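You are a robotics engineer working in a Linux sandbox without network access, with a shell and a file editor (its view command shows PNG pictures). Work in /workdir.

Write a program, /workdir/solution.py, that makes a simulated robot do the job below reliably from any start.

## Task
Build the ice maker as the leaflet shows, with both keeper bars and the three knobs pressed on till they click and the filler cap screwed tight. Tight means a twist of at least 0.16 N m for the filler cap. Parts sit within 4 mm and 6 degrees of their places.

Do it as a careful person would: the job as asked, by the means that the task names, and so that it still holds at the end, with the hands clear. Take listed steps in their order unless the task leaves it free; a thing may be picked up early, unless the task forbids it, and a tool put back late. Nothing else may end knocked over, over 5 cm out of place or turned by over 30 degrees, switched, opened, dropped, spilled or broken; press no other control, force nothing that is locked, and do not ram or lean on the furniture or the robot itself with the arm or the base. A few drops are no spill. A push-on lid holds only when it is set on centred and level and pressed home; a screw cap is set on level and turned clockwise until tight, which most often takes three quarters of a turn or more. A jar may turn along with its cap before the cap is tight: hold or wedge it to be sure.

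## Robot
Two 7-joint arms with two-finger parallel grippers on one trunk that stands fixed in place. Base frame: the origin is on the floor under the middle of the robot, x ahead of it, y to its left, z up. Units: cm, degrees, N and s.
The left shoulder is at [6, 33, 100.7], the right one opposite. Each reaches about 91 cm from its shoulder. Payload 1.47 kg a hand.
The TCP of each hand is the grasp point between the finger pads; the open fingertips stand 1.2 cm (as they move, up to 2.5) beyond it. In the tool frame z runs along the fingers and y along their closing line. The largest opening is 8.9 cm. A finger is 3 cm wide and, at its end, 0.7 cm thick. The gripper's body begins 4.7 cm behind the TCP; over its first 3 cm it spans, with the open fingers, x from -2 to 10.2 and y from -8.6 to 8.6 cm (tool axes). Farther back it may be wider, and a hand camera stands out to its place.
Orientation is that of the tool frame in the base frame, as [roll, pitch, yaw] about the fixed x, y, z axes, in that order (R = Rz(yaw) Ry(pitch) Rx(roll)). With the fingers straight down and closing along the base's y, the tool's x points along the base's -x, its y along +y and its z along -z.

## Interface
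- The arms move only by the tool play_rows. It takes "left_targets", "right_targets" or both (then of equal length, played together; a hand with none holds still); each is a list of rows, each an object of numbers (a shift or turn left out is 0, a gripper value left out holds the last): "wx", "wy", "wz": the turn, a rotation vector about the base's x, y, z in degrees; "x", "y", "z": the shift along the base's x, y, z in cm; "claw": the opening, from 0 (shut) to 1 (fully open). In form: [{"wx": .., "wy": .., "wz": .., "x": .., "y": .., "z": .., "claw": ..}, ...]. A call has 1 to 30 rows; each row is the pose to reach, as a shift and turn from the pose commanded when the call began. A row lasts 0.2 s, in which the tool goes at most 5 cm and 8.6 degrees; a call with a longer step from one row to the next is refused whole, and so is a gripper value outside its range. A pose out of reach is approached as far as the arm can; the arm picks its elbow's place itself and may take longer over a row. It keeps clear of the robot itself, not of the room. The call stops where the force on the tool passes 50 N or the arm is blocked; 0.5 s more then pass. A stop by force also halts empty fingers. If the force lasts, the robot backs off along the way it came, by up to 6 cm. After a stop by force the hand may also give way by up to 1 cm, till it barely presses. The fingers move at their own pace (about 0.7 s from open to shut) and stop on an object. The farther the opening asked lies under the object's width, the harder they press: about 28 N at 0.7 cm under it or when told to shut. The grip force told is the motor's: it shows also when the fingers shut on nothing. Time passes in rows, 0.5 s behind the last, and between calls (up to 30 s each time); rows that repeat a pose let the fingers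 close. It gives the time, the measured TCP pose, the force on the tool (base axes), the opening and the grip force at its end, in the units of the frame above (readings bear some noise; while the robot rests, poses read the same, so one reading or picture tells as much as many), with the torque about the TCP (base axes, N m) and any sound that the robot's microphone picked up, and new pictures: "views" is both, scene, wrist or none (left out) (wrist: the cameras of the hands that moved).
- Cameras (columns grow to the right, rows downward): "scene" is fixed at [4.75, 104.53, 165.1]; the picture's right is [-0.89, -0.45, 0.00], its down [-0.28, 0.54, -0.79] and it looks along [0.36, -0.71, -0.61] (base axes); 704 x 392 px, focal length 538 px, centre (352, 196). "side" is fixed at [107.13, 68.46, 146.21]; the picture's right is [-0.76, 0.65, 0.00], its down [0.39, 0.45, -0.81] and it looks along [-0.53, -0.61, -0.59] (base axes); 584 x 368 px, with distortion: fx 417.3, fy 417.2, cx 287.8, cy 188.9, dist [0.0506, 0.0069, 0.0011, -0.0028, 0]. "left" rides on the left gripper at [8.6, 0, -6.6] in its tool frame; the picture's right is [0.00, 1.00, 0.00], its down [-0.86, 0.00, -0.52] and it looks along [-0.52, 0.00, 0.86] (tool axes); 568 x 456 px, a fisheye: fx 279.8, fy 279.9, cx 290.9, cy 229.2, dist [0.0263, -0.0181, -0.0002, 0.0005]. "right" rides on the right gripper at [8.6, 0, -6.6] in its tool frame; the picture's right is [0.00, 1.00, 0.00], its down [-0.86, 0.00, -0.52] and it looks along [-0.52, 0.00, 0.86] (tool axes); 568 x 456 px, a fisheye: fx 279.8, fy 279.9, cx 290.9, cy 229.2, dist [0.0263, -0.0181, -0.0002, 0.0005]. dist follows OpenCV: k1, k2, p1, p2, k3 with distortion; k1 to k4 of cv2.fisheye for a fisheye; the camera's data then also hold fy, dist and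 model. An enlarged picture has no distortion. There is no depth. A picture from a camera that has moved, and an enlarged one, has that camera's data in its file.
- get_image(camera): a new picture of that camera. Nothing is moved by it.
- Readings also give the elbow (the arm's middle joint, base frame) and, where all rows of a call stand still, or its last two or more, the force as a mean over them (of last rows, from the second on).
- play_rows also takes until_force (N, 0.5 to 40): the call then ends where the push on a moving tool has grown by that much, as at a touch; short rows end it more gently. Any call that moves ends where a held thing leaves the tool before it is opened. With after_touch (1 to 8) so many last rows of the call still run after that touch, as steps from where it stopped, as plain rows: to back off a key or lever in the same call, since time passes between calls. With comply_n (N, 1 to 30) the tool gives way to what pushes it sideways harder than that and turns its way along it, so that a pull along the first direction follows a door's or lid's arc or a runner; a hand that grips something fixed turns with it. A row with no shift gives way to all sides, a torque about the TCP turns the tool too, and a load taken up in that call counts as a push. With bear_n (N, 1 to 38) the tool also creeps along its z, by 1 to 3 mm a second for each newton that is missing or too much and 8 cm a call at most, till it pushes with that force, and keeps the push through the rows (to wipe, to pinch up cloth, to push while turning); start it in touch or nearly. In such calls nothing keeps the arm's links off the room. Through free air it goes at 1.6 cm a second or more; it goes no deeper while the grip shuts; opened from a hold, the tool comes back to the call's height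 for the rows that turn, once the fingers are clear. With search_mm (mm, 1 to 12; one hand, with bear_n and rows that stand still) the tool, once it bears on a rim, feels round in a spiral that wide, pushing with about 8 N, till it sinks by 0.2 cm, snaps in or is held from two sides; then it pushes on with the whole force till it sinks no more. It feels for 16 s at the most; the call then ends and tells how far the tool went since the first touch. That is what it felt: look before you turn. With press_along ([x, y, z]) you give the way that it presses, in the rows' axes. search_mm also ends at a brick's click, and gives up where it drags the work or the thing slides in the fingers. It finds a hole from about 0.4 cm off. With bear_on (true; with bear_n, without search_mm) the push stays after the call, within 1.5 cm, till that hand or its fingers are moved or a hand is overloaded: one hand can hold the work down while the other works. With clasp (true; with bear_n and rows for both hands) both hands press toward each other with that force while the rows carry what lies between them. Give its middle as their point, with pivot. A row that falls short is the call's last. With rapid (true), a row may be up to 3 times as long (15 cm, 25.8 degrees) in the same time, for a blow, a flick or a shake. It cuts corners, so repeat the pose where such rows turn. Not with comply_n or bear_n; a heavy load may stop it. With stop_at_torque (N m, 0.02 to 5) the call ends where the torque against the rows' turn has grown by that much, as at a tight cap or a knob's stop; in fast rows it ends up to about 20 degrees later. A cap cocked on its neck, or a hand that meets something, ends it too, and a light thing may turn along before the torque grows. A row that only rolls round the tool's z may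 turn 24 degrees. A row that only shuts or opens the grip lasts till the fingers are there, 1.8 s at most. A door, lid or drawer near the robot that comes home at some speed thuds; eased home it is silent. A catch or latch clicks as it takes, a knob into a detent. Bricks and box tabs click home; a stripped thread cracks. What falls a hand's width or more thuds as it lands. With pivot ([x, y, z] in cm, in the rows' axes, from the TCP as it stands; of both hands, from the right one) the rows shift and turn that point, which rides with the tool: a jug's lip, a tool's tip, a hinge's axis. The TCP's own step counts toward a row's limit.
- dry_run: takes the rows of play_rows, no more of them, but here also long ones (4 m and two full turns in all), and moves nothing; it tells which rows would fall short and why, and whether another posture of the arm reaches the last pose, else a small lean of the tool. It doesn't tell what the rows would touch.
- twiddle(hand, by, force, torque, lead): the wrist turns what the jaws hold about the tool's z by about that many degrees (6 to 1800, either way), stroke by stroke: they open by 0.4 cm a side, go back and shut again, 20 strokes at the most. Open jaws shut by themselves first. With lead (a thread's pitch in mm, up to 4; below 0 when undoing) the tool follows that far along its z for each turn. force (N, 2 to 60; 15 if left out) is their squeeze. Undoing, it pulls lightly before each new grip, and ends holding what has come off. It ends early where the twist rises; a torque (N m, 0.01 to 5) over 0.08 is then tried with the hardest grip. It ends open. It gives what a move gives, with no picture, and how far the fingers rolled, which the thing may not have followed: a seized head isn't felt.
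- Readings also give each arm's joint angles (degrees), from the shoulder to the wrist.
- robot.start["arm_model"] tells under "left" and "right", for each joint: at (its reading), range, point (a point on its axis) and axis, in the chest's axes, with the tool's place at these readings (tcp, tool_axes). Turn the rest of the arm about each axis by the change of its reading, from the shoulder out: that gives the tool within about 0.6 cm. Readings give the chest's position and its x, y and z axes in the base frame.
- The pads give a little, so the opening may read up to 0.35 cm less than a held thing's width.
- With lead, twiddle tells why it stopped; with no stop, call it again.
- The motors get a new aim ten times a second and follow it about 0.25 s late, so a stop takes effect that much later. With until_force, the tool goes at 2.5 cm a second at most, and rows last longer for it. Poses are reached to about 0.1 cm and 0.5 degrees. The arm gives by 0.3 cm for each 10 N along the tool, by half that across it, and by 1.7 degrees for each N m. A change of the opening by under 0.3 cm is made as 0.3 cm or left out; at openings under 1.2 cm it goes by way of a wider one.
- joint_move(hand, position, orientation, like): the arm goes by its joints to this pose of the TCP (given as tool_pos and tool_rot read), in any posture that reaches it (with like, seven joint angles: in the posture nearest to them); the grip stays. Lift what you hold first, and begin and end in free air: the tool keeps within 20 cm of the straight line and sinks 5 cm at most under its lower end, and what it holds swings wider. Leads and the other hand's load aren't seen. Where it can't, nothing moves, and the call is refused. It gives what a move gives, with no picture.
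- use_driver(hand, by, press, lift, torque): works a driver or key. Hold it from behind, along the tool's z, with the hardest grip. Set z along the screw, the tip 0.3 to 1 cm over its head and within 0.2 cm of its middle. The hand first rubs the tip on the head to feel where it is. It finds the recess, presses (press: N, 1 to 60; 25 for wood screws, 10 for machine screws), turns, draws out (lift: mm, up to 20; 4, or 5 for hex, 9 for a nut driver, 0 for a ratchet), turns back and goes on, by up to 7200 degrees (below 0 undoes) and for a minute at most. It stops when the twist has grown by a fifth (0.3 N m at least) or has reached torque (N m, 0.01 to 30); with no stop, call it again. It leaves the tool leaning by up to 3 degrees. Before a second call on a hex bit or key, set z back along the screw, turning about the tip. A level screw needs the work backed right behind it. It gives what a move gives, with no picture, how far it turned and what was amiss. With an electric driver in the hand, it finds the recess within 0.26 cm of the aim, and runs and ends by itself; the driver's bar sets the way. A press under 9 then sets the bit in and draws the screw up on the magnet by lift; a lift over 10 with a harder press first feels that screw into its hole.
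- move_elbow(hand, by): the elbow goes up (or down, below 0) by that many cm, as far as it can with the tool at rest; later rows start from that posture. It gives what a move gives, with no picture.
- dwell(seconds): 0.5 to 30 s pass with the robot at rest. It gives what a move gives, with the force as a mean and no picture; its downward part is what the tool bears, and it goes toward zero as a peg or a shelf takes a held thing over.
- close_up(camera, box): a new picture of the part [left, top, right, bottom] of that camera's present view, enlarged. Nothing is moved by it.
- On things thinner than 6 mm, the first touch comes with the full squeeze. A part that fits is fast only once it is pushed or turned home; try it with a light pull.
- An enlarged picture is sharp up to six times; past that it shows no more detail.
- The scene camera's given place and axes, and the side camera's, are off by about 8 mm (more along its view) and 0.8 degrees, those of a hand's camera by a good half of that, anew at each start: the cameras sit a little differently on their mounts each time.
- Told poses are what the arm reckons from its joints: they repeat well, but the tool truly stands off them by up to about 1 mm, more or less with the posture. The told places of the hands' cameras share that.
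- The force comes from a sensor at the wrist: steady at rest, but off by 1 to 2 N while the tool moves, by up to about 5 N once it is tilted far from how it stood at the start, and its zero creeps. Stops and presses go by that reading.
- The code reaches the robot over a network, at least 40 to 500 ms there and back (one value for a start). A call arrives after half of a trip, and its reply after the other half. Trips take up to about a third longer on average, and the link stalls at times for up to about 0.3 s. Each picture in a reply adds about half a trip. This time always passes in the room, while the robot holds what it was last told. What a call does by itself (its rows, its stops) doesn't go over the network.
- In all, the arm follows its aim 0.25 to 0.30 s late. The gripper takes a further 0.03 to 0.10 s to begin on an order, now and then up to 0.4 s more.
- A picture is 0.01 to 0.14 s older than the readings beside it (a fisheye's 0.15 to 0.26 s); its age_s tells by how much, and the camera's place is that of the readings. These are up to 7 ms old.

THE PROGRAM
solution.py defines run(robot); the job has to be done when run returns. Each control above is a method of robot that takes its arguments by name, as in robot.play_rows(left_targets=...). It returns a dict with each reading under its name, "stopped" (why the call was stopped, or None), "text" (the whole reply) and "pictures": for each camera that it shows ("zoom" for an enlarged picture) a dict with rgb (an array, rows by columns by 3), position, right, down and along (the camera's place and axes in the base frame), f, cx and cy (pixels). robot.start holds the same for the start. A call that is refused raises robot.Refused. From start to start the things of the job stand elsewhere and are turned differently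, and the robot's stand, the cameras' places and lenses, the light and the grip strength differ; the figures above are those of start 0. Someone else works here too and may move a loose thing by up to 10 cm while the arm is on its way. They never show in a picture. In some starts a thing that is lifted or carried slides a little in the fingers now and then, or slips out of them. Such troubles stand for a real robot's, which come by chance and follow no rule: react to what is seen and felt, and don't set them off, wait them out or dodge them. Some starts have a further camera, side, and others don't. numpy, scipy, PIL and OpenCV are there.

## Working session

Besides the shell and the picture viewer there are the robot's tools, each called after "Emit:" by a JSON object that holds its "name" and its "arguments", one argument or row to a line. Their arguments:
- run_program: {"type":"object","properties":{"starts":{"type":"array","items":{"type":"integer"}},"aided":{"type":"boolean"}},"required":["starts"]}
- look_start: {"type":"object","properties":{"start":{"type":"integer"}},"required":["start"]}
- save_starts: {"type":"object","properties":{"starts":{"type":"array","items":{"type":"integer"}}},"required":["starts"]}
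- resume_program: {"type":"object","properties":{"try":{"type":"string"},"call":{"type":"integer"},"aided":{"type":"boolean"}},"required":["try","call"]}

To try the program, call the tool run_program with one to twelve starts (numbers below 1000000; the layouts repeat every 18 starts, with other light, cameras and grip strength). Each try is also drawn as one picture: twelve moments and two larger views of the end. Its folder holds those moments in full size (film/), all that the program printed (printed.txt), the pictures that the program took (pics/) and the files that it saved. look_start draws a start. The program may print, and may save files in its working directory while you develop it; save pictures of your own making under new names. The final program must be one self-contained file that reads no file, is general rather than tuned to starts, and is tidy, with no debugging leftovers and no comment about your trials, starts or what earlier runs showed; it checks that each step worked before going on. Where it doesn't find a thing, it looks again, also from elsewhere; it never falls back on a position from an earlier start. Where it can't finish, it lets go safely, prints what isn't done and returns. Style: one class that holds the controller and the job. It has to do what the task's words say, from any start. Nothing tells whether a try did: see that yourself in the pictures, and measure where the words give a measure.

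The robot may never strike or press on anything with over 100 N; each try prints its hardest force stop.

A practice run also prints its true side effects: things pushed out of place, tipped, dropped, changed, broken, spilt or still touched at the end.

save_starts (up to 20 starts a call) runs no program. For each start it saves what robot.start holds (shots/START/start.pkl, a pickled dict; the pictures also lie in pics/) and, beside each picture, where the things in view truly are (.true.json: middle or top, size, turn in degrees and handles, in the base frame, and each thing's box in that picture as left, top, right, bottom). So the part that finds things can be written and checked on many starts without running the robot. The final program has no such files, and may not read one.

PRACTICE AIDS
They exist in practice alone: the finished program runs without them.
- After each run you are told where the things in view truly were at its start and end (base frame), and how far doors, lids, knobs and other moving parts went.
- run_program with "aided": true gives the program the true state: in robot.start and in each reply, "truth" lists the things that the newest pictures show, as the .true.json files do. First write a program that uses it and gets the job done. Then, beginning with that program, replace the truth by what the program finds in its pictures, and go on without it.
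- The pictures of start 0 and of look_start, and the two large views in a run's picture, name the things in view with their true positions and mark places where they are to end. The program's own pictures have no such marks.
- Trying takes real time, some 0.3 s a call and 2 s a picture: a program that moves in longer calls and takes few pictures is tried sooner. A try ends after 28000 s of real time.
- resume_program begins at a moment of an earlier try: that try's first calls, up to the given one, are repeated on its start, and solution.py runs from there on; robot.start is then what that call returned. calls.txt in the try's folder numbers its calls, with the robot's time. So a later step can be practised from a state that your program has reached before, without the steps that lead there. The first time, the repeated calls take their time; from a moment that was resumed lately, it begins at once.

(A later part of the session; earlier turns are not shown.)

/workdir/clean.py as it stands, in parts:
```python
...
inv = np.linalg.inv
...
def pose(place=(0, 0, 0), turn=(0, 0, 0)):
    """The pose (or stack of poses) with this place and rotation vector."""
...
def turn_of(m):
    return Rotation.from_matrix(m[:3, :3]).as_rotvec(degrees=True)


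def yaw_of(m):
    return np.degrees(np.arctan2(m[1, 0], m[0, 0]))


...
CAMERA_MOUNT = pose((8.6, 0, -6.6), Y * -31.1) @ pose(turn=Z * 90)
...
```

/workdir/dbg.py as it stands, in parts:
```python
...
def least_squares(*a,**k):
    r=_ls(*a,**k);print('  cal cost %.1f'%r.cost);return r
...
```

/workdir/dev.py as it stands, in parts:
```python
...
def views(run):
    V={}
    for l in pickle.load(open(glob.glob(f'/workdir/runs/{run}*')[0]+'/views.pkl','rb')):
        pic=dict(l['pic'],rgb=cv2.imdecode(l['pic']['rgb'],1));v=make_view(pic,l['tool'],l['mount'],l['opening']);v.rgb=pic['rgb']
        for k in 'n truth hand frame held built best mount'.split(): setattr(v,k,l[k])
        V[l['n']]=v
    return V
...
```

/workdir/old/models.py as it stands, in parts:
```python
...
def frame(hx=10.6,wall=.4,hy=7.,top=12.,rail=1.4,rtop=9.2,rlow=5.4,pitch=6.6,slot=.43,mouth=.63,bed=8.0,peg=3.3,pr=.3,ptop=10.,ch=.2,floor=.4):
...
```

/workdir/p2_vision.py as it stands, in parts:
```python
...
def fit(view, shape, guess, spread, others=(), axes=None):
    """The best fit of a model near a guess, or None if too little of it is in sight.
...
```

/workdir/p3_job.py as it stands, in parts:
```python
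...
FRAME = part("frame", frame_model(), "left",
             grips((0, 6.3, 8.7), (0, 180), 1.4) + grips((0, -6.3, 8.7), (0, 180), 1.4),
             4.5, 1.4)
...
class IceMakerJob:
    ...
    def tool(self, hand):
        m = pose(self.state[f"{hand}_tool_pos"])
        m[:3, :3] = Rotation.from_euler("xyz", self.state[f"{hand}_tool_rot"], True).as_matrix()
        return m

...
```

```bash
cd /workdir && ls runs/ | tail -8; grep -v truth runs/016_start0/printed.txt | cut -c1-200 | head -90
```

```text
013_start8
013_start9
014_start1
015_start1
016_start0
016_start11
016_start12
016_start7
> survey
   c1 joint r [42.04, -29.94, 103.97] [-179.8, 0.2, -0.2] F[0.2, 0.0, 0.1] T[0.0, 0.03, 0.0] w8.87 q[-46, -31, 40, 126, 20, 79, -14] e[-21, 127] t4  
   c2 play_ r [41.96, -30.07, 103.98] [179.7, -0.1, 0.2] F[0.1, 0.1, 0.3] T[-0.01, 0.02, 0.0] w8.87 q[-46, -32, 40, 126, 20, 79, -15] e[-21, 127] t5  
   c3 joint l [46.16, 8.03, 108.82] [179.8, -20.0, 0.2] F[-0.3, 0.1, -1.6] T[0.01, -0.11, -0.01] w8.87 q[76, -17, -33, 116, -25, 64, 50] e[38, 129] t10  
   c4 play_ l [46.16, 7.98, 108.89] [-179.8, -19.9, 0.0] F[-0.2, -0.1, -1.5] T[0.04, -0.11, 0.0] w8.87 q[76, -17, -33, 116, -25, 65, 50] e[38, 130] t11  
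  spot#1 frame [([63.8, 6.2, 73.6], -37, 1.15)]
   c6 joint l [54.71, -7.8, 108.89] [-179.8, -19.9, 0.0] F[0.0, -0.5, -1.3] T[0.07, -0.06, 0.03] w8.87 q[19, 23, 34, 74, -29, 73, 55] e[24, 125] t15  
   c7 play_ l [54.66, -7.83, 108.87] [179.7, -20.2, 0.1] F[-0.1, -0.3, -1.5] T[0.04, -0.1, 0.01] w8.87 q[19, 23, 34, 75, -29, 73, 55] e[25, 126] t16  
   c9 joint l [60.64, 34.01, 108.79] [180.0, -20.1, -0.1] F[0.1, -0.4, -1.6] T[0.08, -0.07, 0.02] w8.87 q[77, -10, -73, 106, -12, 56, 7] e[37, 129] t20  
   c10 play_ l [60.63, 34.03, 108.93] [-179.9, -20.1, -0.1] F[0.2, -0.3, -1.7] T[0.06, -0.06, 0.02] w8.87 q[77, -10, -73, 106, -12, 57, 7] e[37, 129] t21  
  faces_right True
  spot#3 drawer [([59.4, 42.1, 75.1], -98, 1.03)]
  spot#3 cover [([73.5, 33.4, 74.4], 81, 1.29)]
  edge 44.5 wood -0.17596099 frame [63.81, 6.19, 74.0] -37.49806317955158
> move_frame [64.5, 8.0, 74.0, -90]
> examine frame [63.8, 6.2, 74.0, -37] [64.5, 8.0, 74.0, -90]
   c12 joint l [57.57, 2.98, 97.99] [-179.8, 0.1, -37.3] F[0.1, 0.2, 0.3] T[-0.04, 0.01, 0.0] w8.87 q[7, 27, 30, 81, -14, 74, 1] e[27, 124] t28  
   c13 play_ l [57.59, 3.08, 89.67] [179.8, 0.1, -37.8] F[-0.1, 0.0, 0.1] T[0.0, -0.01, 0.0] w4.48 q[7, 30, 28, 90, -15, 62, 2] e[28, 123] t29  
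    fit#4 frame at [64.25, 5.79, 73.57] [0.4, -0.1, -37.6] moved [0.44, -0.4, -0.43] [0.3, -0.2, -0.1] a0.94 n512 t1.00 kNone s1.19
   c15 play_ l [60.37, 0.7, 87.23] [-179.4, 0.0, -37.3] F[-0.2, 0.1, -0.1] T[-0.02, -0.03, 0.01] w4.48 q[12, 39, 26, 80, -18, 64, 4] e[26, 120] t31  
   c16 play_ l [60.36, 0.79, 82.28] [-179.7, -0.5, -37.9] F[0.1, 0.0, 0.0] T[-0.01, 0.0, 0.01] w4.48 q[12, 42, 25, 84, -20, 57, 4] e[25, 119] t34 {'until_force': 5} 
   c17 play_ l [60.34, 0.79, 82.28] [-179.7, -0.5, -37.9] F[-0.2, -0.6, 0.2] T[-0.16, -0.21, -0.09] w1.40 q[12, 42, 25, 84, -20, 57, 4] e[25, 119] t35  
   c18 play_ l [58.28, 8.1, 84.23] [179.9, 0.0, -90.0] F[0.0, 0.3, -3.0] T[-0.04, 0.2, -0.01] w1.40 q[-4, 33, 35, 98, -23, 55, -49] e[31, 122] t39  
   c19 play_ l [58.2, 7.96, 84.89] [179.8, -0.6, -90.5] F[0.0, 0.1, -3.3] T[-0.01, 0.23, 0.0] w1.40 q[-5, 33, 36, 98, -22, 55, -50] e[31, 122] t40  
   c20 play_ l [58.2, 8.11, 85.0] [179.8, -0.6, -90.5] F[0.1, 0.0, -3.2] T[0.01, 0.23, 0.0] w1.40 q[-5, 33, 36, 98, -22, 55, -50] e[31, 123] t41  
   c21 play_ l [58.22, 8.02, 84.98] [-180.0, -0.8, -90.0] F[0.1, 0.1, -3.3] T[-0.01, 0.23, 0.01] w1.40 q[-5, 32, 36, 99, -22, 55, -50] e[31, 123] t42  
   c22 play_ l [58.22, 8.03, 82.39] [-179.9, -0.3, -90.5] F[-0.4, 0.3, -2.3] T[-0.07, 0.07, 0.02] w1.40 q[-4, 35, 34, 99, -24, 52, -49] e[31, 122] t45 {'until_force': 5} 
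  LOWER rest -0.35 rel [0.17, -0.03, -0.35]
   c23 play_ l [58.28, 8.08, 82.36] [-179.9, -0.4, -90.5] F[0.1, 0.1, 0.0] T[-0.01, 0.02, 0.0] w4.45 q[-4, 35, 34, 99, -24, 52, -49] e[31, 122] t46  
   c24 play_ l [58.28, 8.02, 87.41] [-179.9, -0.4, -90.5] F[0.1, 0.1, 0.4] T[-0.02, 0.0, 0.0] w4.48 q[-6, 31, 38, 97, -22, 58, -51] e[31, 123] t48  
> calibrate  
   c25 play_ l [58.23, 8.06, 97.89] [-180.0, -0.4, -90.5] F[0.4, 0.3, -0.2] T[-0.03, 0.05, 0.0] w4.45 q[-6, 25, 40, 87, -16, 72, -54] e[31, 125] t49  
   c26 joint l [60.57, 7.97, 98.07] [179.9, -30.9, 0.3] F[-0.2, -0.3, -2.6] T[0.04, -0.21, 0.01] w4.48 q[-25, 14, 56, 113, -45, 38, 59] e[33, 128] t52  
   c27 play_ l [60.52, 8.0, 95.84] [179.9, -31.0, -0.2] F[0.3, -0.2, -2.7] T[0.03, -0.17, 0.01] w8.84 q[-23, 16, 54, 114, -49, 35, 62] e[33, 127] t54  
    fit#5 frame at [64.76, 8.54, 73.61] [-0.2, 1.0, -90.5] moved [0.26, 0.54, -0.39] [0.5, 0.8, -0.5] a0.70 n652 t1.00 kNone s0.98
   c29 play_ l [60.56, 7.99, 98.04] [179.9, -31.0, -0.2] F[-0.2, -0.5, -2.2] T[0.06, -0.19, 0.03] w8.84 q[-25, 14, 56, 113, -44, 37, 58] e[33, 128] t55  
   c30 joint l [64.48, 11.46, 98.04] [179.8, -4.9, 90.0] F[0.1, -0.1, 0.0] T[0.02, 0.01, 0.01] w8.84 q[5, 35, 25, 68, -18, 81, 120] e[28, 121] t58  
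   c31 play_ l [64.51, 11.37, 95.97] [-179.7, -5.1, 89.8] F[0.1, 0.2, 0.1] T[-0.04, 0.01, 0.0] w8.84 q[5, 35, 25, 70, -19, 79, 120] e[28, 121] t59  
    fit#6 frame at [63.65, 8.12, 73.6] [-0.7, 0.5, -90.9] moved [-0.85, 0.12, -0.4] [-0.1, 0.8, -0.9] a0.94 n838 t1.00 kNone s1.21
   c33 play_ l [64.49, 11.4, 98.04] [-179.7, -5.1, 89.8] F[0.0, 0.0, 0.1] T[0.0, -0.01, 0.01] w8.84 q[6, 35, 24, 67, -18, 82, 120] e[28, 121] t61  
   c34 joint l [64.52, 15.67, 97.99] [180.0, -44.9, -89.9] F[-0.9, 1.7, -1.5] T[-0.36, -0.11, 0.11] w8.84 q[-24, 28, 32, 92, 34, 63, -100] e[37, 124] t66  
   c35 play_ l [64.47, 15.62, 94.52] [179.9, -44.9, -89.9] F[-0.6, 1.6, -1.3] T[-0.34, -0.08, 0.07] w8.84 q[-23, 30, 32, 94, 34, 59, -103] e[37, 123] t67  
    fit#7 frame at [65.43, 7.68, 73.76] [0.7, -0.4, -90.4] moved [0.93, -0.32, -0.24] [0.2, -0.7, -0.4] a0.86 n734 t1.00 kNone s1.13
   c37 play_ l [64.45, 15.66, 98.06] [-180.0, -44.9, -89.8] F[-0.7, 1.5, -1.6] T[-0.35, -0.08, 0.08] w8.84 q[-24, 27, 32, 92, 34, 63, -100] e[37, 124] t69  
   c38 joint l [60.02, 6.34, 97.97] [-180.0, 0.0, -160.1] F[0.1, 0.1, 0.1] T[-0.02, 0.0, 0.0] w8.84 q[3, 29, 30, 79, -14, 75, -125] e[29, 124] t71  
   c39 play_ l [59.86, 6.35, 95.7] [-180.0, 0.0, -160.0] F[0.1, 0.1, -0.1] T[-0.01, 0.03, 0.0] w8.84 q[3, 29, 30, 83, -15, 71, -124] e[29, 124] t72  
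    fit#8 frame at [64.8, 7.16, 73.55] [-0.1, -0.7, -90.9] moved [0.3, -0.84, -0.45] [-0.5, -0.4, -0.9] a0.90 n883 t1.00 kNone s1.18
  cal cost 600.6
calibrating: the views of the frame disagree
> recover 
   c41 play_ l [59.86, 6.34, 95.71] [-180.0, 0.0, -160.0] F[0.3, 0.2, 0.0] T[-0.03, 0.04, 0.0] w8.84 q[3, 29, 30, 83, -15, 71, -124] e[29, 124] t73  
> find_frame 
   c42 play_ l [59.84, 6.3, 97.97] [-180.0, 0.0, -160.0] F[0.1, 0.0, -0.1] T[0.0, 0.02, 0.0] w8.84 q[3, 28, 30, 80, -14, 75, -124] e[29, 124] t74  
   c43 joint l [58.66, 7.99, 98.0] [-180.0, -20.1, -0.2] F[-0.2, -0.2, -1.6] T[0.04, -0.12, 0.01] w8.84 q[-24, 16, 57, 108, -31, 48, 48] e[33, 128] t79  
   c44 play_ l [58.66, 8.01, 96.89] [180.0, -20.0, 0.3] F[0.2, -0.1, -1.3] T[0.02, -0.05, 0.0] w8.84 q[-23, 16, 56, 109, -33, 47, 49] e[33, 127] t80  
> calibrate  
   c46 play_ l [60.8, 8.63, 95.84] [179.9, -31.1, -0.1] F[0.0, -0.5, -2.6] T[0.06, -0.2, 0.03] w8.84 q[-20, 15, 50, 115, -46, 34, 60] e[33, 128] t82  
    fit#10 frame at [64.82, 8.88, 73.65] [0.0, 0.6, -90.6] moved [0.17, 0.25, -0.35] [0.4, 0.4, 0.2] a0.90 n645 t1.00 kNone s1.19
   c48 play_ l [60.67, 8.62, 98.06] [179.9, -31.1, 0.0] F[-0.1, -0.3, -2.8] T[0.05, -0.22, 0.02] w8.84 q[-22, 12, 52, 114, -41, 35, 56] e[32, 128] t84  
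   c49 joint l [64.63, 11.99, 97.95] [-179.9, -5.0, 90.1] F[0.2, -0.1, -0.3] T[0.01, 0.02, -0.01] w8.84 q[5, 35, 25, 68, -18, 81, 119] e[28, 121] t86  
   c50 play_ l [64.61, 12.13, 96.09] [-179.9, -5.0, 90.0] F[-0.1, 0.1, -0.1] T[0.0, -0.01, 0.0] w8.84 q[4, 35, 24, 71, -18, 78, 120] e[29, 121] t87  
    fit#11 frame at [63.64, 8.12, 73.59] [-0.5, 0.3, -90.9] moved [-1.0, -0.5, -0.41] [-0.1, 0.5, -0.1] a0.92 n920 t1.00 kNone s1.20
   c52 play_ l [64.61, 12.15, 98.01] [-179.9, -5.0, 90.0] F[0.0, -0.1, 0.0] T[0.02, 0.01, 0.01] w8.84 q[5, 34, 24, 68, -18, 81, 119] e[28, 121] t88  
   c53 joint l [64.61, 16.32, 97.98] [179.8, -45.0, -89.7] F[-0.7, 1.7, -1.3] T[-0.34, -0.08, 0.09] w8.84 q[-25, 28, 33, 92, 33, 63, -100] e[37, 124] t94  
   c54 play_ l [64.64, 16.26, 94.49] [-179.9, -45.0, -90.4] F[-0.9, 1.5, -1.3] T[-0.32, -0.1, 0.1] w8.84 q[-24, 30, 33, 94, 33, 60, -103] e[38, 123] t95  
    fit#12 frame at [65.46, 7.66, 73.77] [0.6, -0.4, -90.4] moved [0.82, -0.97, -0.23] [0.1, -0.6, 0.4] a0.85 n745 t1.00 kNone s1.12
   c56 play_ l [64.65, 16.27, 98.04] [-179.8, -44.9, -90.4] F[-0.8, 1.8, -1.2] T[-0.35, -0.09, 0.08] w8.84 q[-24, 28, 33, 91, 33, 64, -100] e[37, 124] t97  
   c57 joint l [60.13, 6.95, 98.03] [179.9, 0.0, -159.9] F[0.3, 0.3, -0.2] T[-0.04, 0.05, -0.01] w8.84 q[2, 28, 30, 80, -14, 75, -125] e[29, 124] t98  
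   c58 play_ l [60.03, 7.0, 95.58] [179.9, 0.0, -159.9] F[0.1, 0.1, 0.1] T[0.0, 0.0, 0.0] w8.84 q[2, 29, 30, 83, -15, 71, -125] e[29, 124] t100  
    fit#13 frame at [64.81, 7.16, 73.53] [-0.1, -0.7, -91.0] moved [0.17, -1.47, -0.47] [-0.5, -0.4, -0.1] a0.89 n905 t1.00 kNone s1.15
  cal cost 27.5
  CAL left [0.524, 0.358, -0.358] [0.12, 0.684, 0.099] frame [64.547, 8.018, 74.015] -90.7
  faces_right True
> install drawer [0.0, 0.0, 0.5, 0] 
> examine drawer [59.4, 42.1, 75.1, -98] [49.1, 8.2, 75.4, -91]
   c60 play_ l [60.04, 6.97, 98.09] [179.9, 0.0, -159.9] F[0.3, -0.1, -0.3] T[0.0, 0.05, 0.0] w8.84 q[2, 28, 30, 80, -14, 75, -125] e[29, 124] t101  
   c61 joint l [52.7, 46.07, 98.02] [180.0, 0.1, -98.3] F[0.1, 0.3, 0.0] T[-0.03, 0.02, -0.01] w8.84 q[-91, 12, 80, 111, -13, 67, -103] e[40, 129] t104  
   c62 play_ l [52.79, 46.12, 85.66] [180.0, 0.2, -98.3] F[0.2, 0.2, 0.1] T[-0.02, 0.04, 0.0] w3.96 q[-75, 24, 63, 121, -28, 51, -93] e[45, 126] t106  
    fit#14 drawer at [58.91, 41.24, 74.79] [0.0, 0.1, -98.3] moved [-0.51, -0.86, -0.32] [-0.1, 0.1, -0.0] a0.93 n550 t1.00 k0.72 s1.28
   c64 play_ l [51.86, 42.3, 83.49] [-179.9, 0.2, -98.3] F[0.1, -0.2, 0.1] T[0.03, 0.0, 0.01] w3.96 q[-73, 23, 64, 126, -30, 47, -88] e[45, 126] t108  
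   c65 play_ l [51.85, 42.2, 78.33] [-179.9, 0.2, -98.3] F[0.1, 0.0, 0.0] T[0.0, 0.01, -0.01] w3.96 q[-65, 29, 55, 126, -38, 41, -82] e[46, 124] t111 {'until_force': 5} 
   c66 play_ l [51.86, 42.2, 78.35] [179.7, -0.1, -98.3] F[-0.1, 0.1, 0.1] T[0.05, -0.03, -0.01] w1.73 q[-65, 30, 55, 126, -38, 42, -82] e[47, 124] t112  
   c67 play_ l [41.9, 8.48, 86.41] [179.7, 0.4, -89.6] F[-0.8, 5.0, -1.0] T[0.12, 0.02, 0.67] w2.12 q[-75, -6, 109, 132, 7, 46, -61] e[26, 129] t117  
> aim [0.0, 0.0, 0.5, 0]
   c68 play_ l [42.01, 8.75, 82.4] [-179.5, -0.2, -87.6] F[-0.5, 5.0, -1.1] T[0.09, 0.03, 0.7] w2.00 q[-81, -14, 115, 135, 20, 39, -68] e[22, 128] t120 {'until_force': 6} ["stopped in row 2 (left hand
drawer: it slipped out
> recover 
   c69 play_ l [42.02, 8.72, 82.4] [-179.5, 0.1, -87.7] F[0.1, 0.1, -0.1] T[-0.01, 0.01, -0.01] w3.47 q[-81, -15, 115, 134, 20, 40, -68] e[22, 128] t122  
> find_frame 
   c70 play_ l [42.13, 8.51, 98.07] [-179.2, -0.5, -88.7] F[-0.1, 0.3, -0.1] T[-0.05, -0.02, 0.0] w3.47 q[-76, 17, 116, 122, -17, 65, -40] e[38, 129] t123  
```

```bash
cd /workdir && for s in 7 11 12; do echo == $s; grep -v truth runs/016_start$s/printed.txt | awk '/install drawer/{p=1} p' | cut -c1-190 | head -16; done; grep -h -E "cal cost|CAL|disagree" runs/016_start*/printed.txt
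```

```text
== 7
> install drawer [0.0, 0.0, 0.5, 0] 
> examine drawer [55.8, 29.6, 74.7, -87] [48.6, 5.0, 75.4, -90]
   c62 play_ l [59.49, 3.17, 98.01] [180.0, -0.1, -160.1] F[-0.2, 0.0, 0.2] T[-0.01, -0.04, 0.01] w8.88 q[9, 31, 28, 76, -14, 76, -122] e[27, 123] t99  
   c63 joint l [48.49, 32.23, 98.0] [178.9, -1.4, -86.4] F[-0.3, 0.1, 0.3] T[-0.02, -0.06, 0.0] w8.88 q[58, -14, -53, 123, -10, 66, -76] e[38, 129] t102  
   c64 play_ l [48.58, 32.32, 85.4] [178.8, -1.6, -86.4] F[-0.2, -0.1, 0.2] T[0.01, -0.05, 0.0] w3.96 q[58, 3, -58, 134, 7, 44, -91] e[31, 129] t103  
    fit#15 drawer at [55.82, 29.88, 74.77] [-0.1, 0.1, -87.3] moved [0.05, 0.29, 0.07] [1.5, -0.9, -0.7] a0.78 n636 t1.00 k0.89 s1.15
   c66 play_ l [48.67, 29.51, 83.38] [-179.9, -0.2, -87.5] F[-0.3, 0.0, 0.3] T[-0.01, -0.05, 0.01] w3.96 q[59, 7, -55, 136, 9, 40, -90] e[29, 129] t105  
   c67 play_ l [48.68, 29.51, 78.35] [179.9, 0.3, -87.4] F[-0.1, -0.2, 0.3] T[0.02, -0.02, 0.01] w3.96 q[55, 17, -48, 136, 23, 33, -100] e[25, 127] t108 {'until_force': 5} 
   c68 play_ l [48.7, 29.51, 78.37] [-180.0, 0.2, -87.3] F[-0.1, 0.0, 0.7] T[-0.06, -0.1, -0.05] w1.71 q[55, 17, -49, 136, 23, 33, -100] e[25, 127] t109  
   c69 play_ l [41.45, 5.22, 86.52] [179.8, 0.3, -89.2] F[-0.9, 5.1, -0.5] T[0.09, 0.04, 0.67] w2.19 q[83, 6, -45, 129, 6, 46, -55] e[26, 129] t113  
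> aim [0.0, 0.0, 0.5, 0]
   c70 play_ l [41.56, 5.41, 82.54] [-179.1, 0.0, -87.5] F[-0.9, 4.6, 0.6] T[0.01, -0.14, 0.65] w2.13 q[81, 11, -43, 132, 12, 39, -58] e[23, 128] t116 {'until_force': 6} ["stopped in row 2 (
drawer: it slipped out
> recover 
   c71 play_ l [41.57, 5.37, 82.52] [-178.9, 0.0, -87.7] F[-0.1, -0.1, 0.4] T[0.01, -0.03, 0.01] w3.60 q[81, 11, -43, 132, 11, 38, -58] e[23, 128] t117  
> find_frame 
== 11
> install drawer [0.0, 0.0, 0.5, 0] 
> examine drawer [54.2, 25.7, 75.1, -91] [49.1, 2.9, 75.4, -90]
   c44 play_ l [59.94, 1.46, 97.91] [-179.9, -0.1, -160.0] F[0.1, 0.1, 0.0] T[-0.01, 0.01, 0.0] w8.89 q[12, 33, 26, 71, -14, 77, -121] e[26, 122] t77  
   c45 joint l [47.1, 28.89, 97.94] [179.6, 0.0, -91.2] F[0.3, 0.6, 0.1] T[-0.08, 0.04, 0.01] w8.86 q[56, -16, -46, 126, -12, 66, -74] e[39, 129] t79  
   c46 play_ l [47.16, 28.85, 85.75] [179.7, 0.2, -91.6] F[0.2, 0.5, -0.4] T[-0.07, 0.02, 0.0] w3.99 q[56, -1, -51, 137, -2, 43, -84] e[33, 130] t81  
    fit#10 drawer at [53.93, 25.17, 74.81] [0.2, -0.0, -92.0] moved [-0.25, -0.53, -0.31] [0.0, -0.4, -0.7] a0.70 n650 t1.00 k0.81 s1.04
   c48 play_ l [46.75, 25.38, 83.43] [-179.7, 0.1, -91.8] F[0.3, 0.3, 0.1] T[-0.05, 0.05, 0.01] w3.99 q[58, 2, -48, 139, 3, 38, -83] e[30, 129] t83  
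   c49 play_ l [46.74, 25.49, 78.39] [-179.8, 0.1, -92.3] F[0.2, 0.1, 0.0] T[-0.01, 0.02, 0.0] w3.99 q[57, 13, -45, 140, 18, 31, -95] e[26, 128] t86 {'until_force': 5} 
   c50 play_ l [46.76, 25.49, 78.4] [-179.7, 0.0, -92.2] F[0.7, 0.1, 0.2] T[-0.03, -0.01, 0.02] w1.68 q[57, 13, -45, 140, 18, 31, -95] e[26, 128] t87  
   c51 play_ l [42.08, 3.5, 86.5] [-179.9, 0.2, -88.1] F[-0.7, 8.6, 0.8] T[0.09, -0.1, 1.12] w2.17 q[76, 9, -37, 126, 7, 46, -54] e[25, 129] t91  
> aim [0.0, 0.0, 0.5, 0]
   c52 play_ l [41.98, 3.71, 81.97] [179.6, 0.5, -87.7] F[0.0, 5.4, -1.1] T[0.09, 0.17, 0.73] w2.13 q[73, 14, -35, 128, 12, 41, -57] e[22, 127] t93 {'until_force': 6} ["stopped in row 3 (lef
drawer: it slipped out
> recover 
   c53 play_ l [41.98, 3.72, 81.98] [179.6, 0.7, -87.8] F[0.3, 0.2, 0.1] T[-0.03, 0.05, 0.0] w3.67 q[73, 14, -35, 128, 12, 41, -57] e[22, 127] t95  
> find_frame 
== 12
> install drawer [0.0, 0.0, 0.5, 0] 
> examine drawer [36.8, 35.1, 74.0, 96] [39.7, 8.0, 75.3, -90]
   c70 play_ l [50.45, 6.33, 97.99] [179.9, 0.3, -160.0] F[0.1, 0.2, 0.1] T[-0.03, 0.0, -0.01] w8.88 q[-21, 15, 58, 103, -14, 68, -118] e[32, 128] t129  
   c71 joint l [44.23, 32.81, 97.94] [-179.9, -0.1, 96.1] F[0.2, -0.2, 0.0] T[0.02, 0.02, -0.01] w8.88 q[36, -20, -32, 132, -11, 66, 106] e[38, 129] t134  
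   c72 play_ l [44.14, 32.92, 84.62] [-180.0, 0.1, 96.0] F[0.3, -0.2, 0.2] T[0.03, 0.02, -0.01] w3.96 q[35, -6, -35, 145, -5, 40, 100] e[35, 130] t136  
    fit#14 drawer at [36.81, 35.12, 74.76] [0.1, -0.0, 95.3] moved [0.03, 0.05, 0.73] [0.1, 0.0, -0.7] a0.82 n628 t1.00 k0.96 s1.20
   c74 play_ l [44.01, 35.72, 83.38] [179.9, 0.1, 95.5] F[0.3, -0.1, 0.0] T[0.01, 0.02, 0.0] w3.96 q[33, -4, -38, 145, -4, 38, 94] e[34, 130] t138  
   c75 play_ l [43.87, 35.84, 78.3] [-179.7, -0.2, 95.0] F[0.2, -0.2, 0.3] T[0.04, 0.01, 0.0] w3.96 q[33, 5, -36, 147, 6, 28, 86] e[31, 129] t141 {'until_force': 5} 
   c76 play_ l [43.87, 35.84, 78.31] [-179.7, -0.2, 95.0] F[0.4, -0.4, 0.3] T[-0.09, -0.05, 0.05] w1.68 q[33, 5, -36, 147, 6, 28, 86] e[31, 129] t142  
   c77 play_ l [35.48, 10.72, 86.53] [179.8, -0.2, -28.6] F[0.1, 0.0, -0.9] T[-0.06, 0.03, 0.0] w1.68 q[66, -11, -29, 146, -8, 44, 14] e[35, 130] t149  
   c78 play_ l [32.6, 7.94, 86.54] [-179.4, -0.3, -90.7] F[-0.4, 0.1, -0.7] T[-0.01, 0.02, -0.01] w1.72 q[77, -13, -34, 147, -11, 44, -38] e[36, 130] t152  
> aim [0.0, 0.0, 0.5, 0]
   c79 play_ l [32.6, 7.97, 78.88] [-179.6, -0.2, -90.2] F[0.0, -0.5, -0.8] T[0.08, 0.08, 0.0] w1.68 q[78, 0, -35, 150, 0, 27, -47] e[28, 129] t156 {'until_force': 6} 
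    fit#15 drawer at [39.79, 8.12, 75.26] [-0.1, -0.5, -90.4] moved [0.09, 0.08, -0.07] [-0.3, -0.1, -0.5] a0.75 n324 t0.20 k0.24 s0.72
    fit#15 drawer at [39.73, 8.21, 75.52] [0.7, -0.7, -89.8] moved [0.03, 0.16, 0.18] [0.1, -0.8, 0.1] a0.71 n325 t0.19 k0.65 s0.80
    fit#15 drawer at [39.77, 8.15, 75.56] [-0.1, -0.6, -90.4] moved [0.07, 0.11, 0.22] [-0.3, -0.2, -0.6] a0.88 n311 t0.21 k0.56 s0.94
  cal cost 600.6
calibrating: the views of the frame disagree
  cal cost 27.5
  CAL left [0.524, 0.358, -0.358] [0.12, 0.684, 0.099] frame [64.547, 8.018, 74.015] -90.7
  cal cost 51.0
  CAL left [0.129, -0.182, -0.435] [-0.378, -0.143, 0.014] frame [64.527, 2.886, 73.976] -90.2
  cal cost 27.4
  CAL left [-0.165, -0.202, -0.439] [-0.553, 0.206, 0.23] frame [55.112, 7.679, 73.935] -89.88
  cal cost 15.8
  CAL left [-0.152, -0.211, -0.443] [-0.578, 0.207, 0.564] frame [55.112, 7.919, 73.95] -90.14
  cal cost 176.3
calibrating: the views of the frame disagree
  cal cost 32.6
  CAL left [0.04, -0.022, -0.05] [-0.016, -0.462, 0.437] frame [64.03, 4.847, 73.979] -90.42
```

```bash
cd /workdir && grep -v truth runs/016_start12/printed.txt | awk '/install drawer/{p=1} p' | cut -c1-200 | sed -n 17,60p; grep -v truth runs/016_start12/printed.txt | grep -v "^   c[0-9]" | head -36 | cut -c1-160
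```

```text
  HELD [-0.22, -7.14, 3.37] [179.9, 0.4, -0.3]
   c81 play_ l [33.6, 7.63, 78.08] [-180.0, 0.5, -89.7] F[0.0, 0.1, -0.9] T[-0.03, 0.06, -0.01] w1.68 q[78, 4, -34, 148, 5, 28, -50] e[26, 129] t158  
   c82 play_ l [33.56, 7.76, 78.0] [-180.0, -0.2, -90.2] F[0.0, 0.0, -0.9] T[0.01, 0.06, -0.01] w1.68 q[77, 4, -34, 149, 6, 27, -52] e[27, 129] t159  
   c83 play_ l [33.51, 7.68, 78.07] [-179.8, 0.4, -89.6] F[0.2, 0.4, -1.2] T[-0.07, 0.1, -0.01] w1.68 q[78, 4, -34, 148, 4, 27, -50] e[27, 129] t160  
   c84 play_ l [38.53, 7.71, 78.01] [-180.0, 0.3, -90.0] F[-2.4, 1.5, -0.6] T[-0.06, 0.01, -0.05] w1.68 q[72, 11, -32, 140, 11, 30, -60] e[24, 128] t164 {'until_force': 5} 
   c85 play_ l [38.44, 7.62, 77.64] [-180.0, 0.3, -89.9] F[-0.1, 0.2, -0.8] T[0.04, 0.05, -0.02] w1.68 q[71, 12, -32, 140, 12, 29, -61] e[23, 128] t165 {'until_force': 3} ["stopped in row 4 (left hand
   c86 play_ l [38.44, 7.61, 77.64] [-180.0, 0.3, -89.9] F[-0.1, -0.1, 0.4] T[0.01, -0.03, 0.0] w4.00 q[71, 12, -32, 140, 12, 29, -61] e[23, 128] t166  
   c87 play_ l [38.47, 7.69, 82.63] [-180.0, 0.2, -89.9] F[0.2, 0.1, 0.0] T[-0.02, 0.02, -0.01] w4.00 q[73, 3, -35, 139, 2, 37, -53] e[28, 129] t168  
> push_drawer_home 
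   c88 play_ l [38.44, 7.64, 98.03] [-179.9, 0.1, -89.9] F[0.0, -0.1, 0.1] T[0.01, -0.01, -0.01] w4.00 q[70, -13, -30, 126, -7, 64, -45] e[36, 130] t169  
   c89 joint l [37.39, 7.93, 97.89] [-179.7, -34.9, -0.5] F[0.1, 0.2, 0.6] T[-0.02, 0.07, -0.01] w4.00 q[71, -30, -20, 149, -53, 48, 84] e[43, 128] t173  
   c90 play_ l [37.41, 8.05, 90.28] [179.5, -35.0, 0.5] F[-0.1, 0.1, 0.4] T[-0.02, 0.01, -0.01] w8.88 q[66, -20, -21, 154, -64, 35, 97] e[38, 129] t174  
    fit#16 asm at [56.66, 6.26, 73.94] [-0.1, 0.0, -89.2] moved [1.55, -1.65, -0.01] [-0.0, 0.1, 1.0] a0.28 n847 t0.72 kNone s0.47
> find_frame 
   c92 play_ l [37.41, 8.01, 98.01] [179.4, -34.9, 0.5] F[-0.2, 0.3, 0.2] T[-0.03, -0.02, -0.03] w8.88 q[71, -30, -20, 149, -53, 48, 84] e[43, 128] t176  
   c93 joint l [49.28, 7.95, 97.99] [-179.8, -20.1, -0.1] F[-0.2, 0.2, 0.5] T[-0.03, -0.02, -0.01] w8.88 q[99, -12, -62, 125, -31, 47, 54] e[35, 129] t178  
   c94 play_ l [49.32, 7.9, 96.79] [179.7, -19.9, 0.0] F[0.0, 0.1, 0.3] T[-0.01, 0.01, 0.0] w8.88 q[99, -10, -63, 126, -29, 44, 53] e[35, 129] t179  
   c96 play_ l [49.62, 6.0, 100.81] [-179.7, -19.9, -0.1] F[-0.1, 0.3, 0.5] T[-0.04, -0.01, -0.02] w8.88 q[100, -9, -61, 119, -26, 51, 52] e[34, 130] t181  
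  REFUSED joint_move it found no way there; nothing moved
drawer: it found no way there; nothing moved
> recover 
   c99 play_ l [49.62, 6.02, 100.78] [-179.7, -19.9, -0.1] F[-0.1, 0.3, 0.5] T[-0.04, 0.0, -0.02] w8.88 q[100, -9, -61, 119, -26, 51, 52] e[34, 130] t183  
> find_frame 
   c100 joint l [56.5, -6.17, 97.98] [179.9, -20.0, 0.1] F[-0.5, -0.2, 0.6] T[0.02, -0.05, 0.01] w8.88 q[14, 25, 34, 90, -33, 57, 59] e[26, 125] t186  
   c101 play_ l [56.55, -6.08, 96.79] [179.8, -20.0, 0.1] F[-0.3, 0.2, 0.3] T[-0.02, -0.02, -0.01] w8.88 q[14, 25, 33, 92, -33, 55, 60] e[26, 125] t187  
   c103 play_ l [56.53, -6.03, 97.98] [179.8, -20.0, 0.1] F[0.1, 0.0, 0.0] T[0.0, 0.01, -0.01] w8.88 q[14, 25, 33, 91, -33, 56, 59] e[26, 125] t189  
   c104 joint l [43.65, 35.02, 97.92] [-179.9, -20.3, -0.1] F[0.1, 0.6, 0.0] T[-0.07, 0.02, -0.02] w8.88 q[16, -35, -19, 151, -15, 42, 8] e[38, 127] t191  
   c105 play_ l [43.65, 35.0, 96.8] [179.8, -19.9, 0.1] F[0.1, 0.2, 0.2] T[-0.02, 0.01, -0.01] w8.88 q[16, -34, -19, 152, -15, 40, 8] e[38, 127] t192  
  spot#20 drawer []
   c107 play_ l [43.65, 34.92, 97.99] [180.0, -19.7, 0.0] F[0.1, 0.2, 0.1] T[-0.03, 0.03, -0.02] w8.88 q[16, -34, -19, 151, -15, 43, 8] e[38, 127] t194  
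   c108 joint l [49.69, 41.98, 100.75] [179.7, -19.9, 0.0] F[0.0, -0.1, -0.1] T[0.01, -0.02, 0.0] w8.88 q[23, -23, -33, 136, -12, 44, -2] e[38, 129] t196  
   c109 play_ l [49.67, 41.98, 100.85] [-179.5, -20.0, -0.2] F[-0.2, 0.4, 0.4] T[-0.05, -0.02, -0.02] w8.88 q[22, -23, -32, 136, -13, 44, -2] e[38, 129] t197  
  spot#21 drawer [([48.2, 52.9, 74.4], 176, 0.6)]
> examine drawer [48.2, 52.9, 74.4, 176] [53.4, -18.6, 75.3, -36]
   c111 joint l [51.83, 59.56, 97.96] [176.6, -6.7, 176.5] F[-0.1, 0.0, -0.1] T[0.01, -0.02, -0.01] w8.88 q[-65, 19, 44, 95, -19, 76, 160] e[43, 127] t204  
   c112 play_ l [51.83, 59.57, 85.69] [176.9, -6.4, 176.5] F[-0.4, 0.3, 0.1] T[-0.05, -0.06, 0.0] w4.00 q[-63, 27, 41, 106, -27, 59, 166] e[46, 124] t206  
    REJECTED    fit#22 drawer at [48.47, 53.55, 74.82] [-5.5, -1.3, 178.3] moved [0.24, 0.68, 0.38] [-2.3, 2.0, 2.3] a0.17 n625 t0.00 k0.77 s0.22
   c114 play_ l [51.79, 59.59, 97.97] [176.8, -6.3, 176.5] F[-0.4, 0.6, -0.3] T[-0.07, -0.05, 0.0] w4.00 q[-65, 18, 44, 96, -19, 75, 159] e[43, 127] t208  
   c115 joint l [33.66, 41.99, 100.81] [-180.0, -20.1, 0.1] F[0.0, 0.3, 0.4] T[-0.04, 0.02, -0.01] w4.00 q[-10, -56, -10, 158, -2, 58, -16] e[30, 121] t212  
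   c116 play_ l [33.67, 41.99, 100.81] [-180.0, -20.1, 0.1] F[0.0, 0.4, 0.3] T[-0.05, 0.01, -0.02] w8.88 q[-10, -56, -10, 158, -2, 58, -16] e[30, 121] t213  
  spot#23 drawer [([45.9, 53.0, 74.4], 176, 0.52)]
> examine drawer [45.9, 53.0, 74.4, 176] [53.4, -18.6, 75.3, -36]
   c118 joint l [49.61, 59.68, 97.98] [176.0, -7.6, 176.9] F[-0.2, 0.1, 0.2] T[-0.02, -0.06, -0.02] w8.88 q[-72, 16, 50, 100, -20, 75, 159] e[42, 127] t220  
   c119 play_ l [49.52, 59.57, 85.7] [175.9, -7.5, 176.9] F[-0.1, 0.5, 0.3] T[-0.06, -0.02, -0.01] w4.00 q[-70, 25, 46, 111, -29, 59, 167] e[46, 125] t221  
> survey
  spot#1 frame [([50.0, 5.9, 73.5], -142, 1.26)]
  faces_right True
  spot#3 drawer [([36.8, 35.1, 74.0], 96, 1.3)]
  spot#3 cover [([58.7, 29.8, 74.4], 176, 1.35)]
  edge 29.5 wood -0.17232321 frame [49.97, 5.88, 74.0] -141.80607082391333
> move_frame [55.0, 8.0, 74.0, -90]
> examine frame [50.0, 5.9, 74.0, -142] [55.0, 8.0, 74.0, -90]
    fit#4 frame at [50.05, 6.0, 73.67] [-0.5, -0.5, -141.9] moved [0.08, 0.12, -0.33] [-0.5, 0.2, -0.1] a0.97 n517 t1.00 kNone s1.21
  LOWER rest -0.31 rel [0.12, 0.0, -0.31]
> calibrate  
    fit#5 frame at [55.25, 7.64, 73.49] [0.6, -0.4, -89.6] moved [0.25, -0.36, -0.51] [0.1, -0.7, 0.4] a0.92 n646 t1.00 kNone s1.20
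    fit#6 frame at [55.16, 7.57, 73.53] [0.2, 0.6, -89.8] moved [0.16, -0.43, -0.47] [0.5, 0.2, 0.2] a0.95 n836 t1.00 kNone s1.23
    fit#7 frame at [55.08, 7.47, 73.52] [-0.2, -0.7, -89.6] moved [0.08, -0.53, -0.48] [-0.6, -0.3, 0.4] a0.95 n751 t1.00 kNone s1.23
    fit#8 frame at [55.19, 7.75, 73.53] [-0.8, -0.1, -89.8] moved [0.19, -0.25, -0.47] [-0.6, 0.4, 0.2] a0.87 n867 t1.00 kNone s1.15
  cal cost 27.4
  CAL left [-0.165, -0.202, -0.439] [-0.553, 0.206, 0.23] frame [55.112, 7.679, 73.935] -89.88
  faces_right False
> move_frame [55.0, 8.0, 73.9, -90]
> examine frame [55.1, 7.7, 73.9, 90] [55.0, 8.0, 73.9, -90]
    fit#9 frame at [55.14, 7.72, 73.94] [-0.1, -0.2, 90.0] moved [0.03, 0.05, 0.01] [0.0, -0.2, -0.1] a0.88 n609 t1.00 kNone s1.16
  LOWER rest 0.03 rel [0.13, 0.11, 0.03]
> calibrate  
    fit#10 frame at [55.11, 7.91, 73.94] [-0.1, 0.0, -89.9] moved [0.11, -0.09, 0.0] [-0.1, 0.1, 0.1] a0.92 n640 t1.00 kNone s1.20
    fit#11 frame at [55.08, 7.92, 73.95] [-0.0, 0.1, -89.8] moved [0.08, -0.08, 0.02] [0.0, 0.1, 0.2] a0.95 n841 t1.00 kNone s1.24
    fit#12 frame at [55.12, 7.92, 73.95] [-0.1, 0.1, -89.8] moved [0.12, -0.08, 0.01] [-0.0, 0.1, 0.2] a0.97 n738 t1.00 kNone s1.26
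    fit#13 frame at [55.12, 7.93, 73.94] [0.0, -0.1, -89.8] moved [0.12, -0.07, 0.01] [-0.0, -0.1, 0.2] a0.96 n857 t1.00 kNone s1.25
  cal cost 15.8
  CAL left [-0.152, -0.211, -0.443] [-0.578, 0.207, 0.564] frame [55.112, 7.919, 73.95] -90.14
  faces_right True
> install drawer [0.0, 0.0, 0.5, 0] 
> examine drawer [36.8, 35.1, 74.0, 96] [39.7, 8.0, 75.3, -90]
    fit#14 drawer at [36.81, 35.12, 74.76] [0.1, -0.0, 95.3] moved [0.03, 0.05, 0.73] [0.1, 0.0, -0.7] a0.82 n628 t1.00 k0.96 s1.20
> aim [0.0, 0.0, 0.5, 0]
    fit#15 drawer at [39.79, 8.12, 75.26] [-0.1, -0.5, -90.4] moved [0.09, 0.08, -0.07] [-0.3, -0.1, -0.5] a0.75 n324 t0.20 k0.24 s0.72
    fit#15 drawer at [39.73, 8.21, 75.52] [0.7, -0.7, -89.8] moved [0.03, 0.16, 0.18] [0.1, -0.8, 0.1] a0.71 n325 t0.19 k0.65 s0.80
```

```bash
cd /workdir && cat sheet.py; R=runs/016_start12; python sheet.py v/a.png 2 1.0 $R/f015.jpg $R/f016.jpg $R/f017.jpg $R/f018.jpg; grep -E "truth#(15|16|17)" $R/printed.txt | cut -c1-300
```

```text
import sys
from PIL import Image, ImageDraw
def sheet(files,out,cols=3,scale=1.0,labels=None):
    ims=[Image.open(f).convert('RGB') if isinstance(f,str) else Image.fromarray(f) for f in files]
    ims=[i.resize((int(i.width*scale),int(i.height*scale)),Image.LANCZOS) for i in ims]
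    w=max(i.width for i in ims);h=max(i.height for i in ims)
    rows=(len(ims)+cols-1)//cols
    S=Image.new('RGB',(w*cols,h*rows))
    d=ImageDraw.Draw(S)
    for k,i in enumerate(ims):
        S.paste(i,((k%cols)*w,(k//cols)*h))
        l=labels[k] if labels else (files[k][-28:] if isinstance(files[k],str) else str(k))
        d.text(((k%cols)*w+3,(k//cols)*h+3),l,fill=(255,255,0))
    S.save(out)
if __name__=='__main__':
    sheet(sys.argv[4:],sys.argv[1],int(sys.argv[2]),float(sys.argv[3]))
    truth#15 []
    truth#16 [('drawer', [44.9, 7.8, 76.2], -90.0, 0)]
    truth#17 []
```

View /workdir/v/a.png

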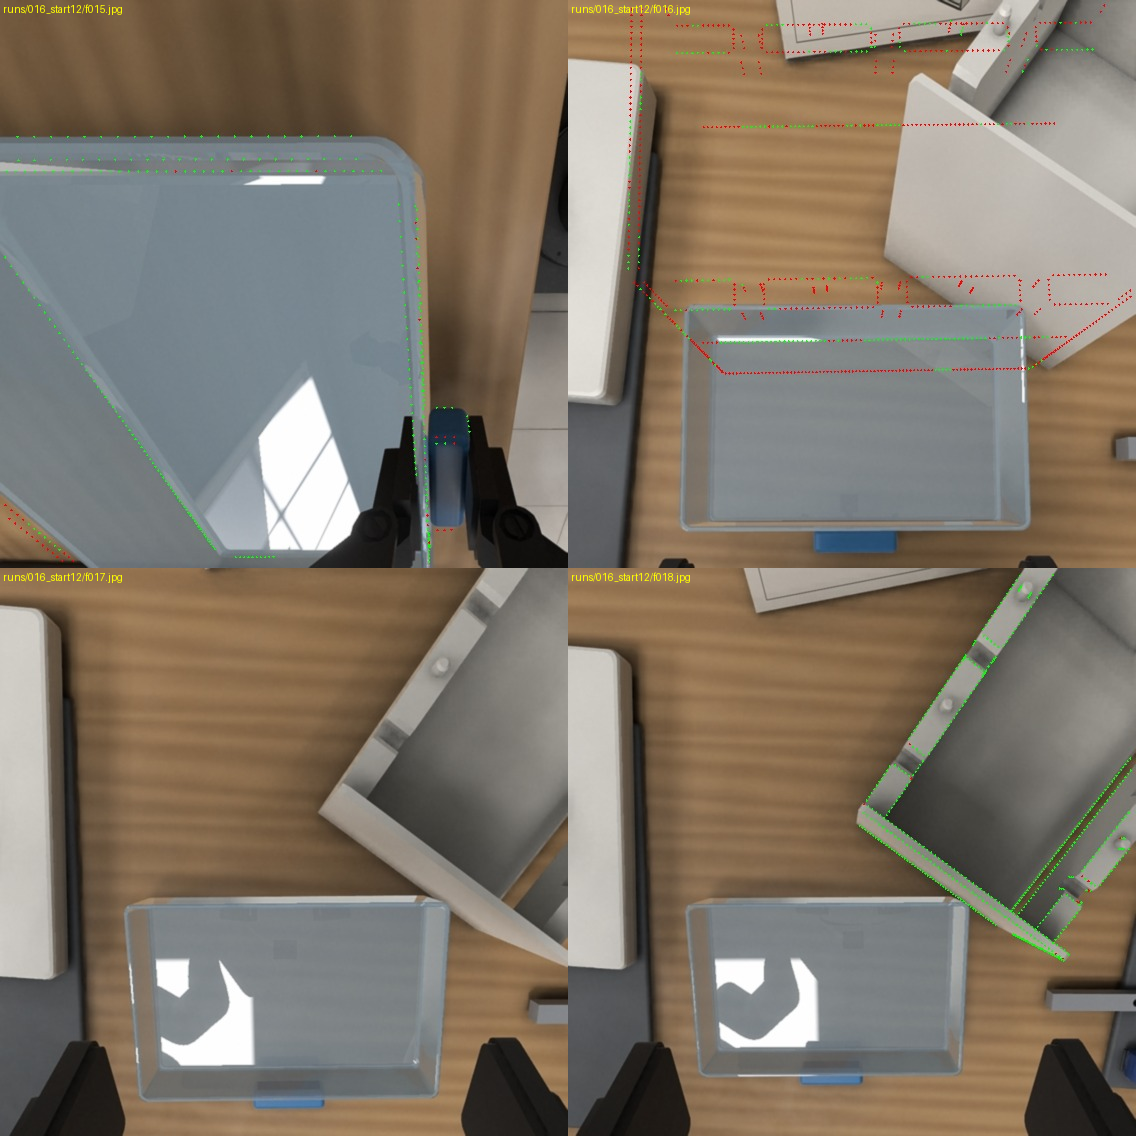

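```bash
cd /workdir && cat dev.py && cat > t1.py <<'EOF'
from dev import *
import types
for run,ns in (('016_start0',(5,6,7,8)),('016_start7',(5,6,7,8)),('016_start11',(5,6,7,8)),('016_start12',(5,6,7,8))):
    V=views(run); vs=[V[n] for n in ns]
    mount=CAMERA_MOUNT; frame=vs[0].frame; table=74.0; doubt=0.3
    for spread,loss in (((0.7,0.7,0.6,1,1,2),'cauchy'),((0.25,)*3+(0.6,)*3,'linear')):
        shots=[]
        for v in vs:
            v.camera=v.tool@mount
            f=fit(v,FRAME.shape,frame,spread)
            if f and f.agreement>0.6: shots.append((v,f))
        def misses(values):
            error, fr = pose(values[:3], values[3:6]), pose(values[6:9], Z * values[9])
            rows = [values[:6] / 0.5, [(values[8] - table) / doubt]]
            for view, found in shots:
                m = view.camera @ inv(error) @ inv(view.camera) @ fr
                miss = np.r_[m[:3, 3] - found.pose[:3, 3], turn_of(m @ inv(found.pose))]
                rows.append(np.linalg.cholesky(found.certainty).T @ miss)
            return np.concatenate(rows)
        best=least_squares(misses,np.r_[np.zeros(6),frame[:3,3],yaw_of(frame)],loss=loss,f_scale=3)
        mount=mount@pose(best.x[:3],best.x[3:6]);frame=pose(best.x[6:9],Z*best.x[9])
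        e=inv(CAMERA_MOUNT)@mount
        print(run,[round(f.agreement,2) for v,f in shots],'cost %.1f'%best.cost,np.round(e[:3,3],3),np.round(turn_of(e),3),np.round(best.x[6:],3))
EOF
python t1.py
```

```text
import pickle,time,sys
exec(open('/workdir/p1_geometry.py').read()+open('/workdir/p2_vision.py').read()+open('/workdir/p3_job.py').read())
np.set_printoptions(suppress=True,precision=3,linewidth=170)
P={p.name.split()[-1]:p for p in (FRAME,DRAWER,TRAY,BAR,KNOB,COVER,STRAINER,CAP)}
def overlay(view,items,others=(),k=1,r=.7):
    im=view.image.clip(0,255).astype(np.uint8).copy()
    if k!=1: im=cv2.resize(view.rgb,None,fx=k,fy=k,interpolation=cv2.INTER_CUBIC)
    for sh,m in items:
        i=visible_edges(view,sh,m,others)
        if not len(i): continue
        Q,T=outline(sh.edges[i],m,view.camera[:3,3]);sl=max(1.1,.04/pixel_size(view,m));n,d,w=nearest_edges(view,Q,T,round(2*sl))
        for p,dd,ww in zip((project(view,Q)+.5)*k-.5,d,w): cv2.circle(im,(int(p[0]*16),int(p[1]*16)),int(16*r),(0,255,0) if abs(dd)<sl and ww>.08 else (255,0,0),-1,cv2.LINE_8,4)
    return im[...,::-1]
import glob
def views(run):
    V={}
    for l in pickle.load(open(glob.glob(f'/workdir/runs/{run}*')[0]+'/views.pkl','rb')):
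        pic=dict(l['pic'],rgb=cv2.imdecode(l['pic']['rgb'],1));v=make_view(pic,l['tool'],l['mount'],l['opening']);v.rgb=pic['rgb']
        for k in 'n truth hand frame held built best mount'.split(): setattr(v,k,l[k])
        V[l['n']]=v
    return V
def oldviews(path,mounts=None):
    V=[]
    for l in pickle.load(open(path,'rb')):
        T=pose(l['pose'][0]);T[:3,:3]=l['pose'][1];m=CAMERA_MOUNT
        if mounts: m=m@pose(mounts[l['hand']][:3],mounts[l['hand']][3:])
        v=make_view(l['pic'],T,m,l['width']);v.truth=l['truth'];v.tag=l['tag'];v.hand=l['hand'];v.rgb=l['pic']['rgb'];V.append(v)
    return V
M1={'left':vec(0.022,0.148,-0.414,0.045,0.345,-0.224),'right':vec(0.17,0.118,0.067,0.345,0.073,-0.244)}
def show(f): return '%s %s a%.2f n%d t%.2f k%s s%.2f'%(f.pose[:3,3].round(2),turn_of(f.pose).round(1),f.agreement,f.count,f.tint,None if f.key is None else round(f.key,2),f.score) if f else 'None'
def boost(im):
    lo,hi=np.percentile(im,(1,99));return (np.clip((im-lo)/(hi-lo),0,1)**.7*255).astype(np.uint8)
016_start0 [np.float64(0.7), np.float64(0.94), np.float64(0.86), np.float64(0.9)] cost 73.4 [0.284 0.31  0.042] [0.144 0.704 0.158] [ 64.757   7.877  73.648 -90.731]
016_start0 [np.float64(0.73), np.float64(0.94), np.float64(0.86), np.float64(0.92)] cost 587.5 [ 0.465  0.353 -0.194] [0.205 0.648 0.338] [ 64.57    7.92   73.841 -90.966]
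016_start7 [np.float64(0.93)] cost 0.3 [-0.     0.019 -0.056] [ 0.039 -0.331 -0.109] [ 71.859   2.725  73.979 -36.084]
016_start7 [np.float64(0.93)] cost 0.0 [-0.     0.024 -0.07 ] [ 0.034 -0.343 -0.113] [ 71.86    2.729  73.995 -36.087]
016_start11 [np.float64(0.82)] cost 0.5 [-0.     0.115 -0.356] [-0.134 -0.183 -0.062] [71.131  6.359 73.869 95.394]
016_start11 [np.float64(0.81)] cost 0.0 [-0.     0.147 -0.449] [-0.139 -0.197 -0.066] [71.128  6.356 73.964 95.401]
016_start12 [np.float64(0.92), np.float64(0.95), np.float64(0.95), np.float64(0.87)] cost 16.7 [-0.175 -0.177 -0.422] [-0.517  0.226  0.135] [ 55.114   7.691  73.919 -89.792]
016_start12 [np.float64(0.92), np.float64(0.95), np.float64(0.95), np.float64(0.87)] cost 26.4 [-0.167 -0.205 -0.44 ] [-0.559  0.211  0.242] [ 55.112   7.679  73.935 -89.893]
```

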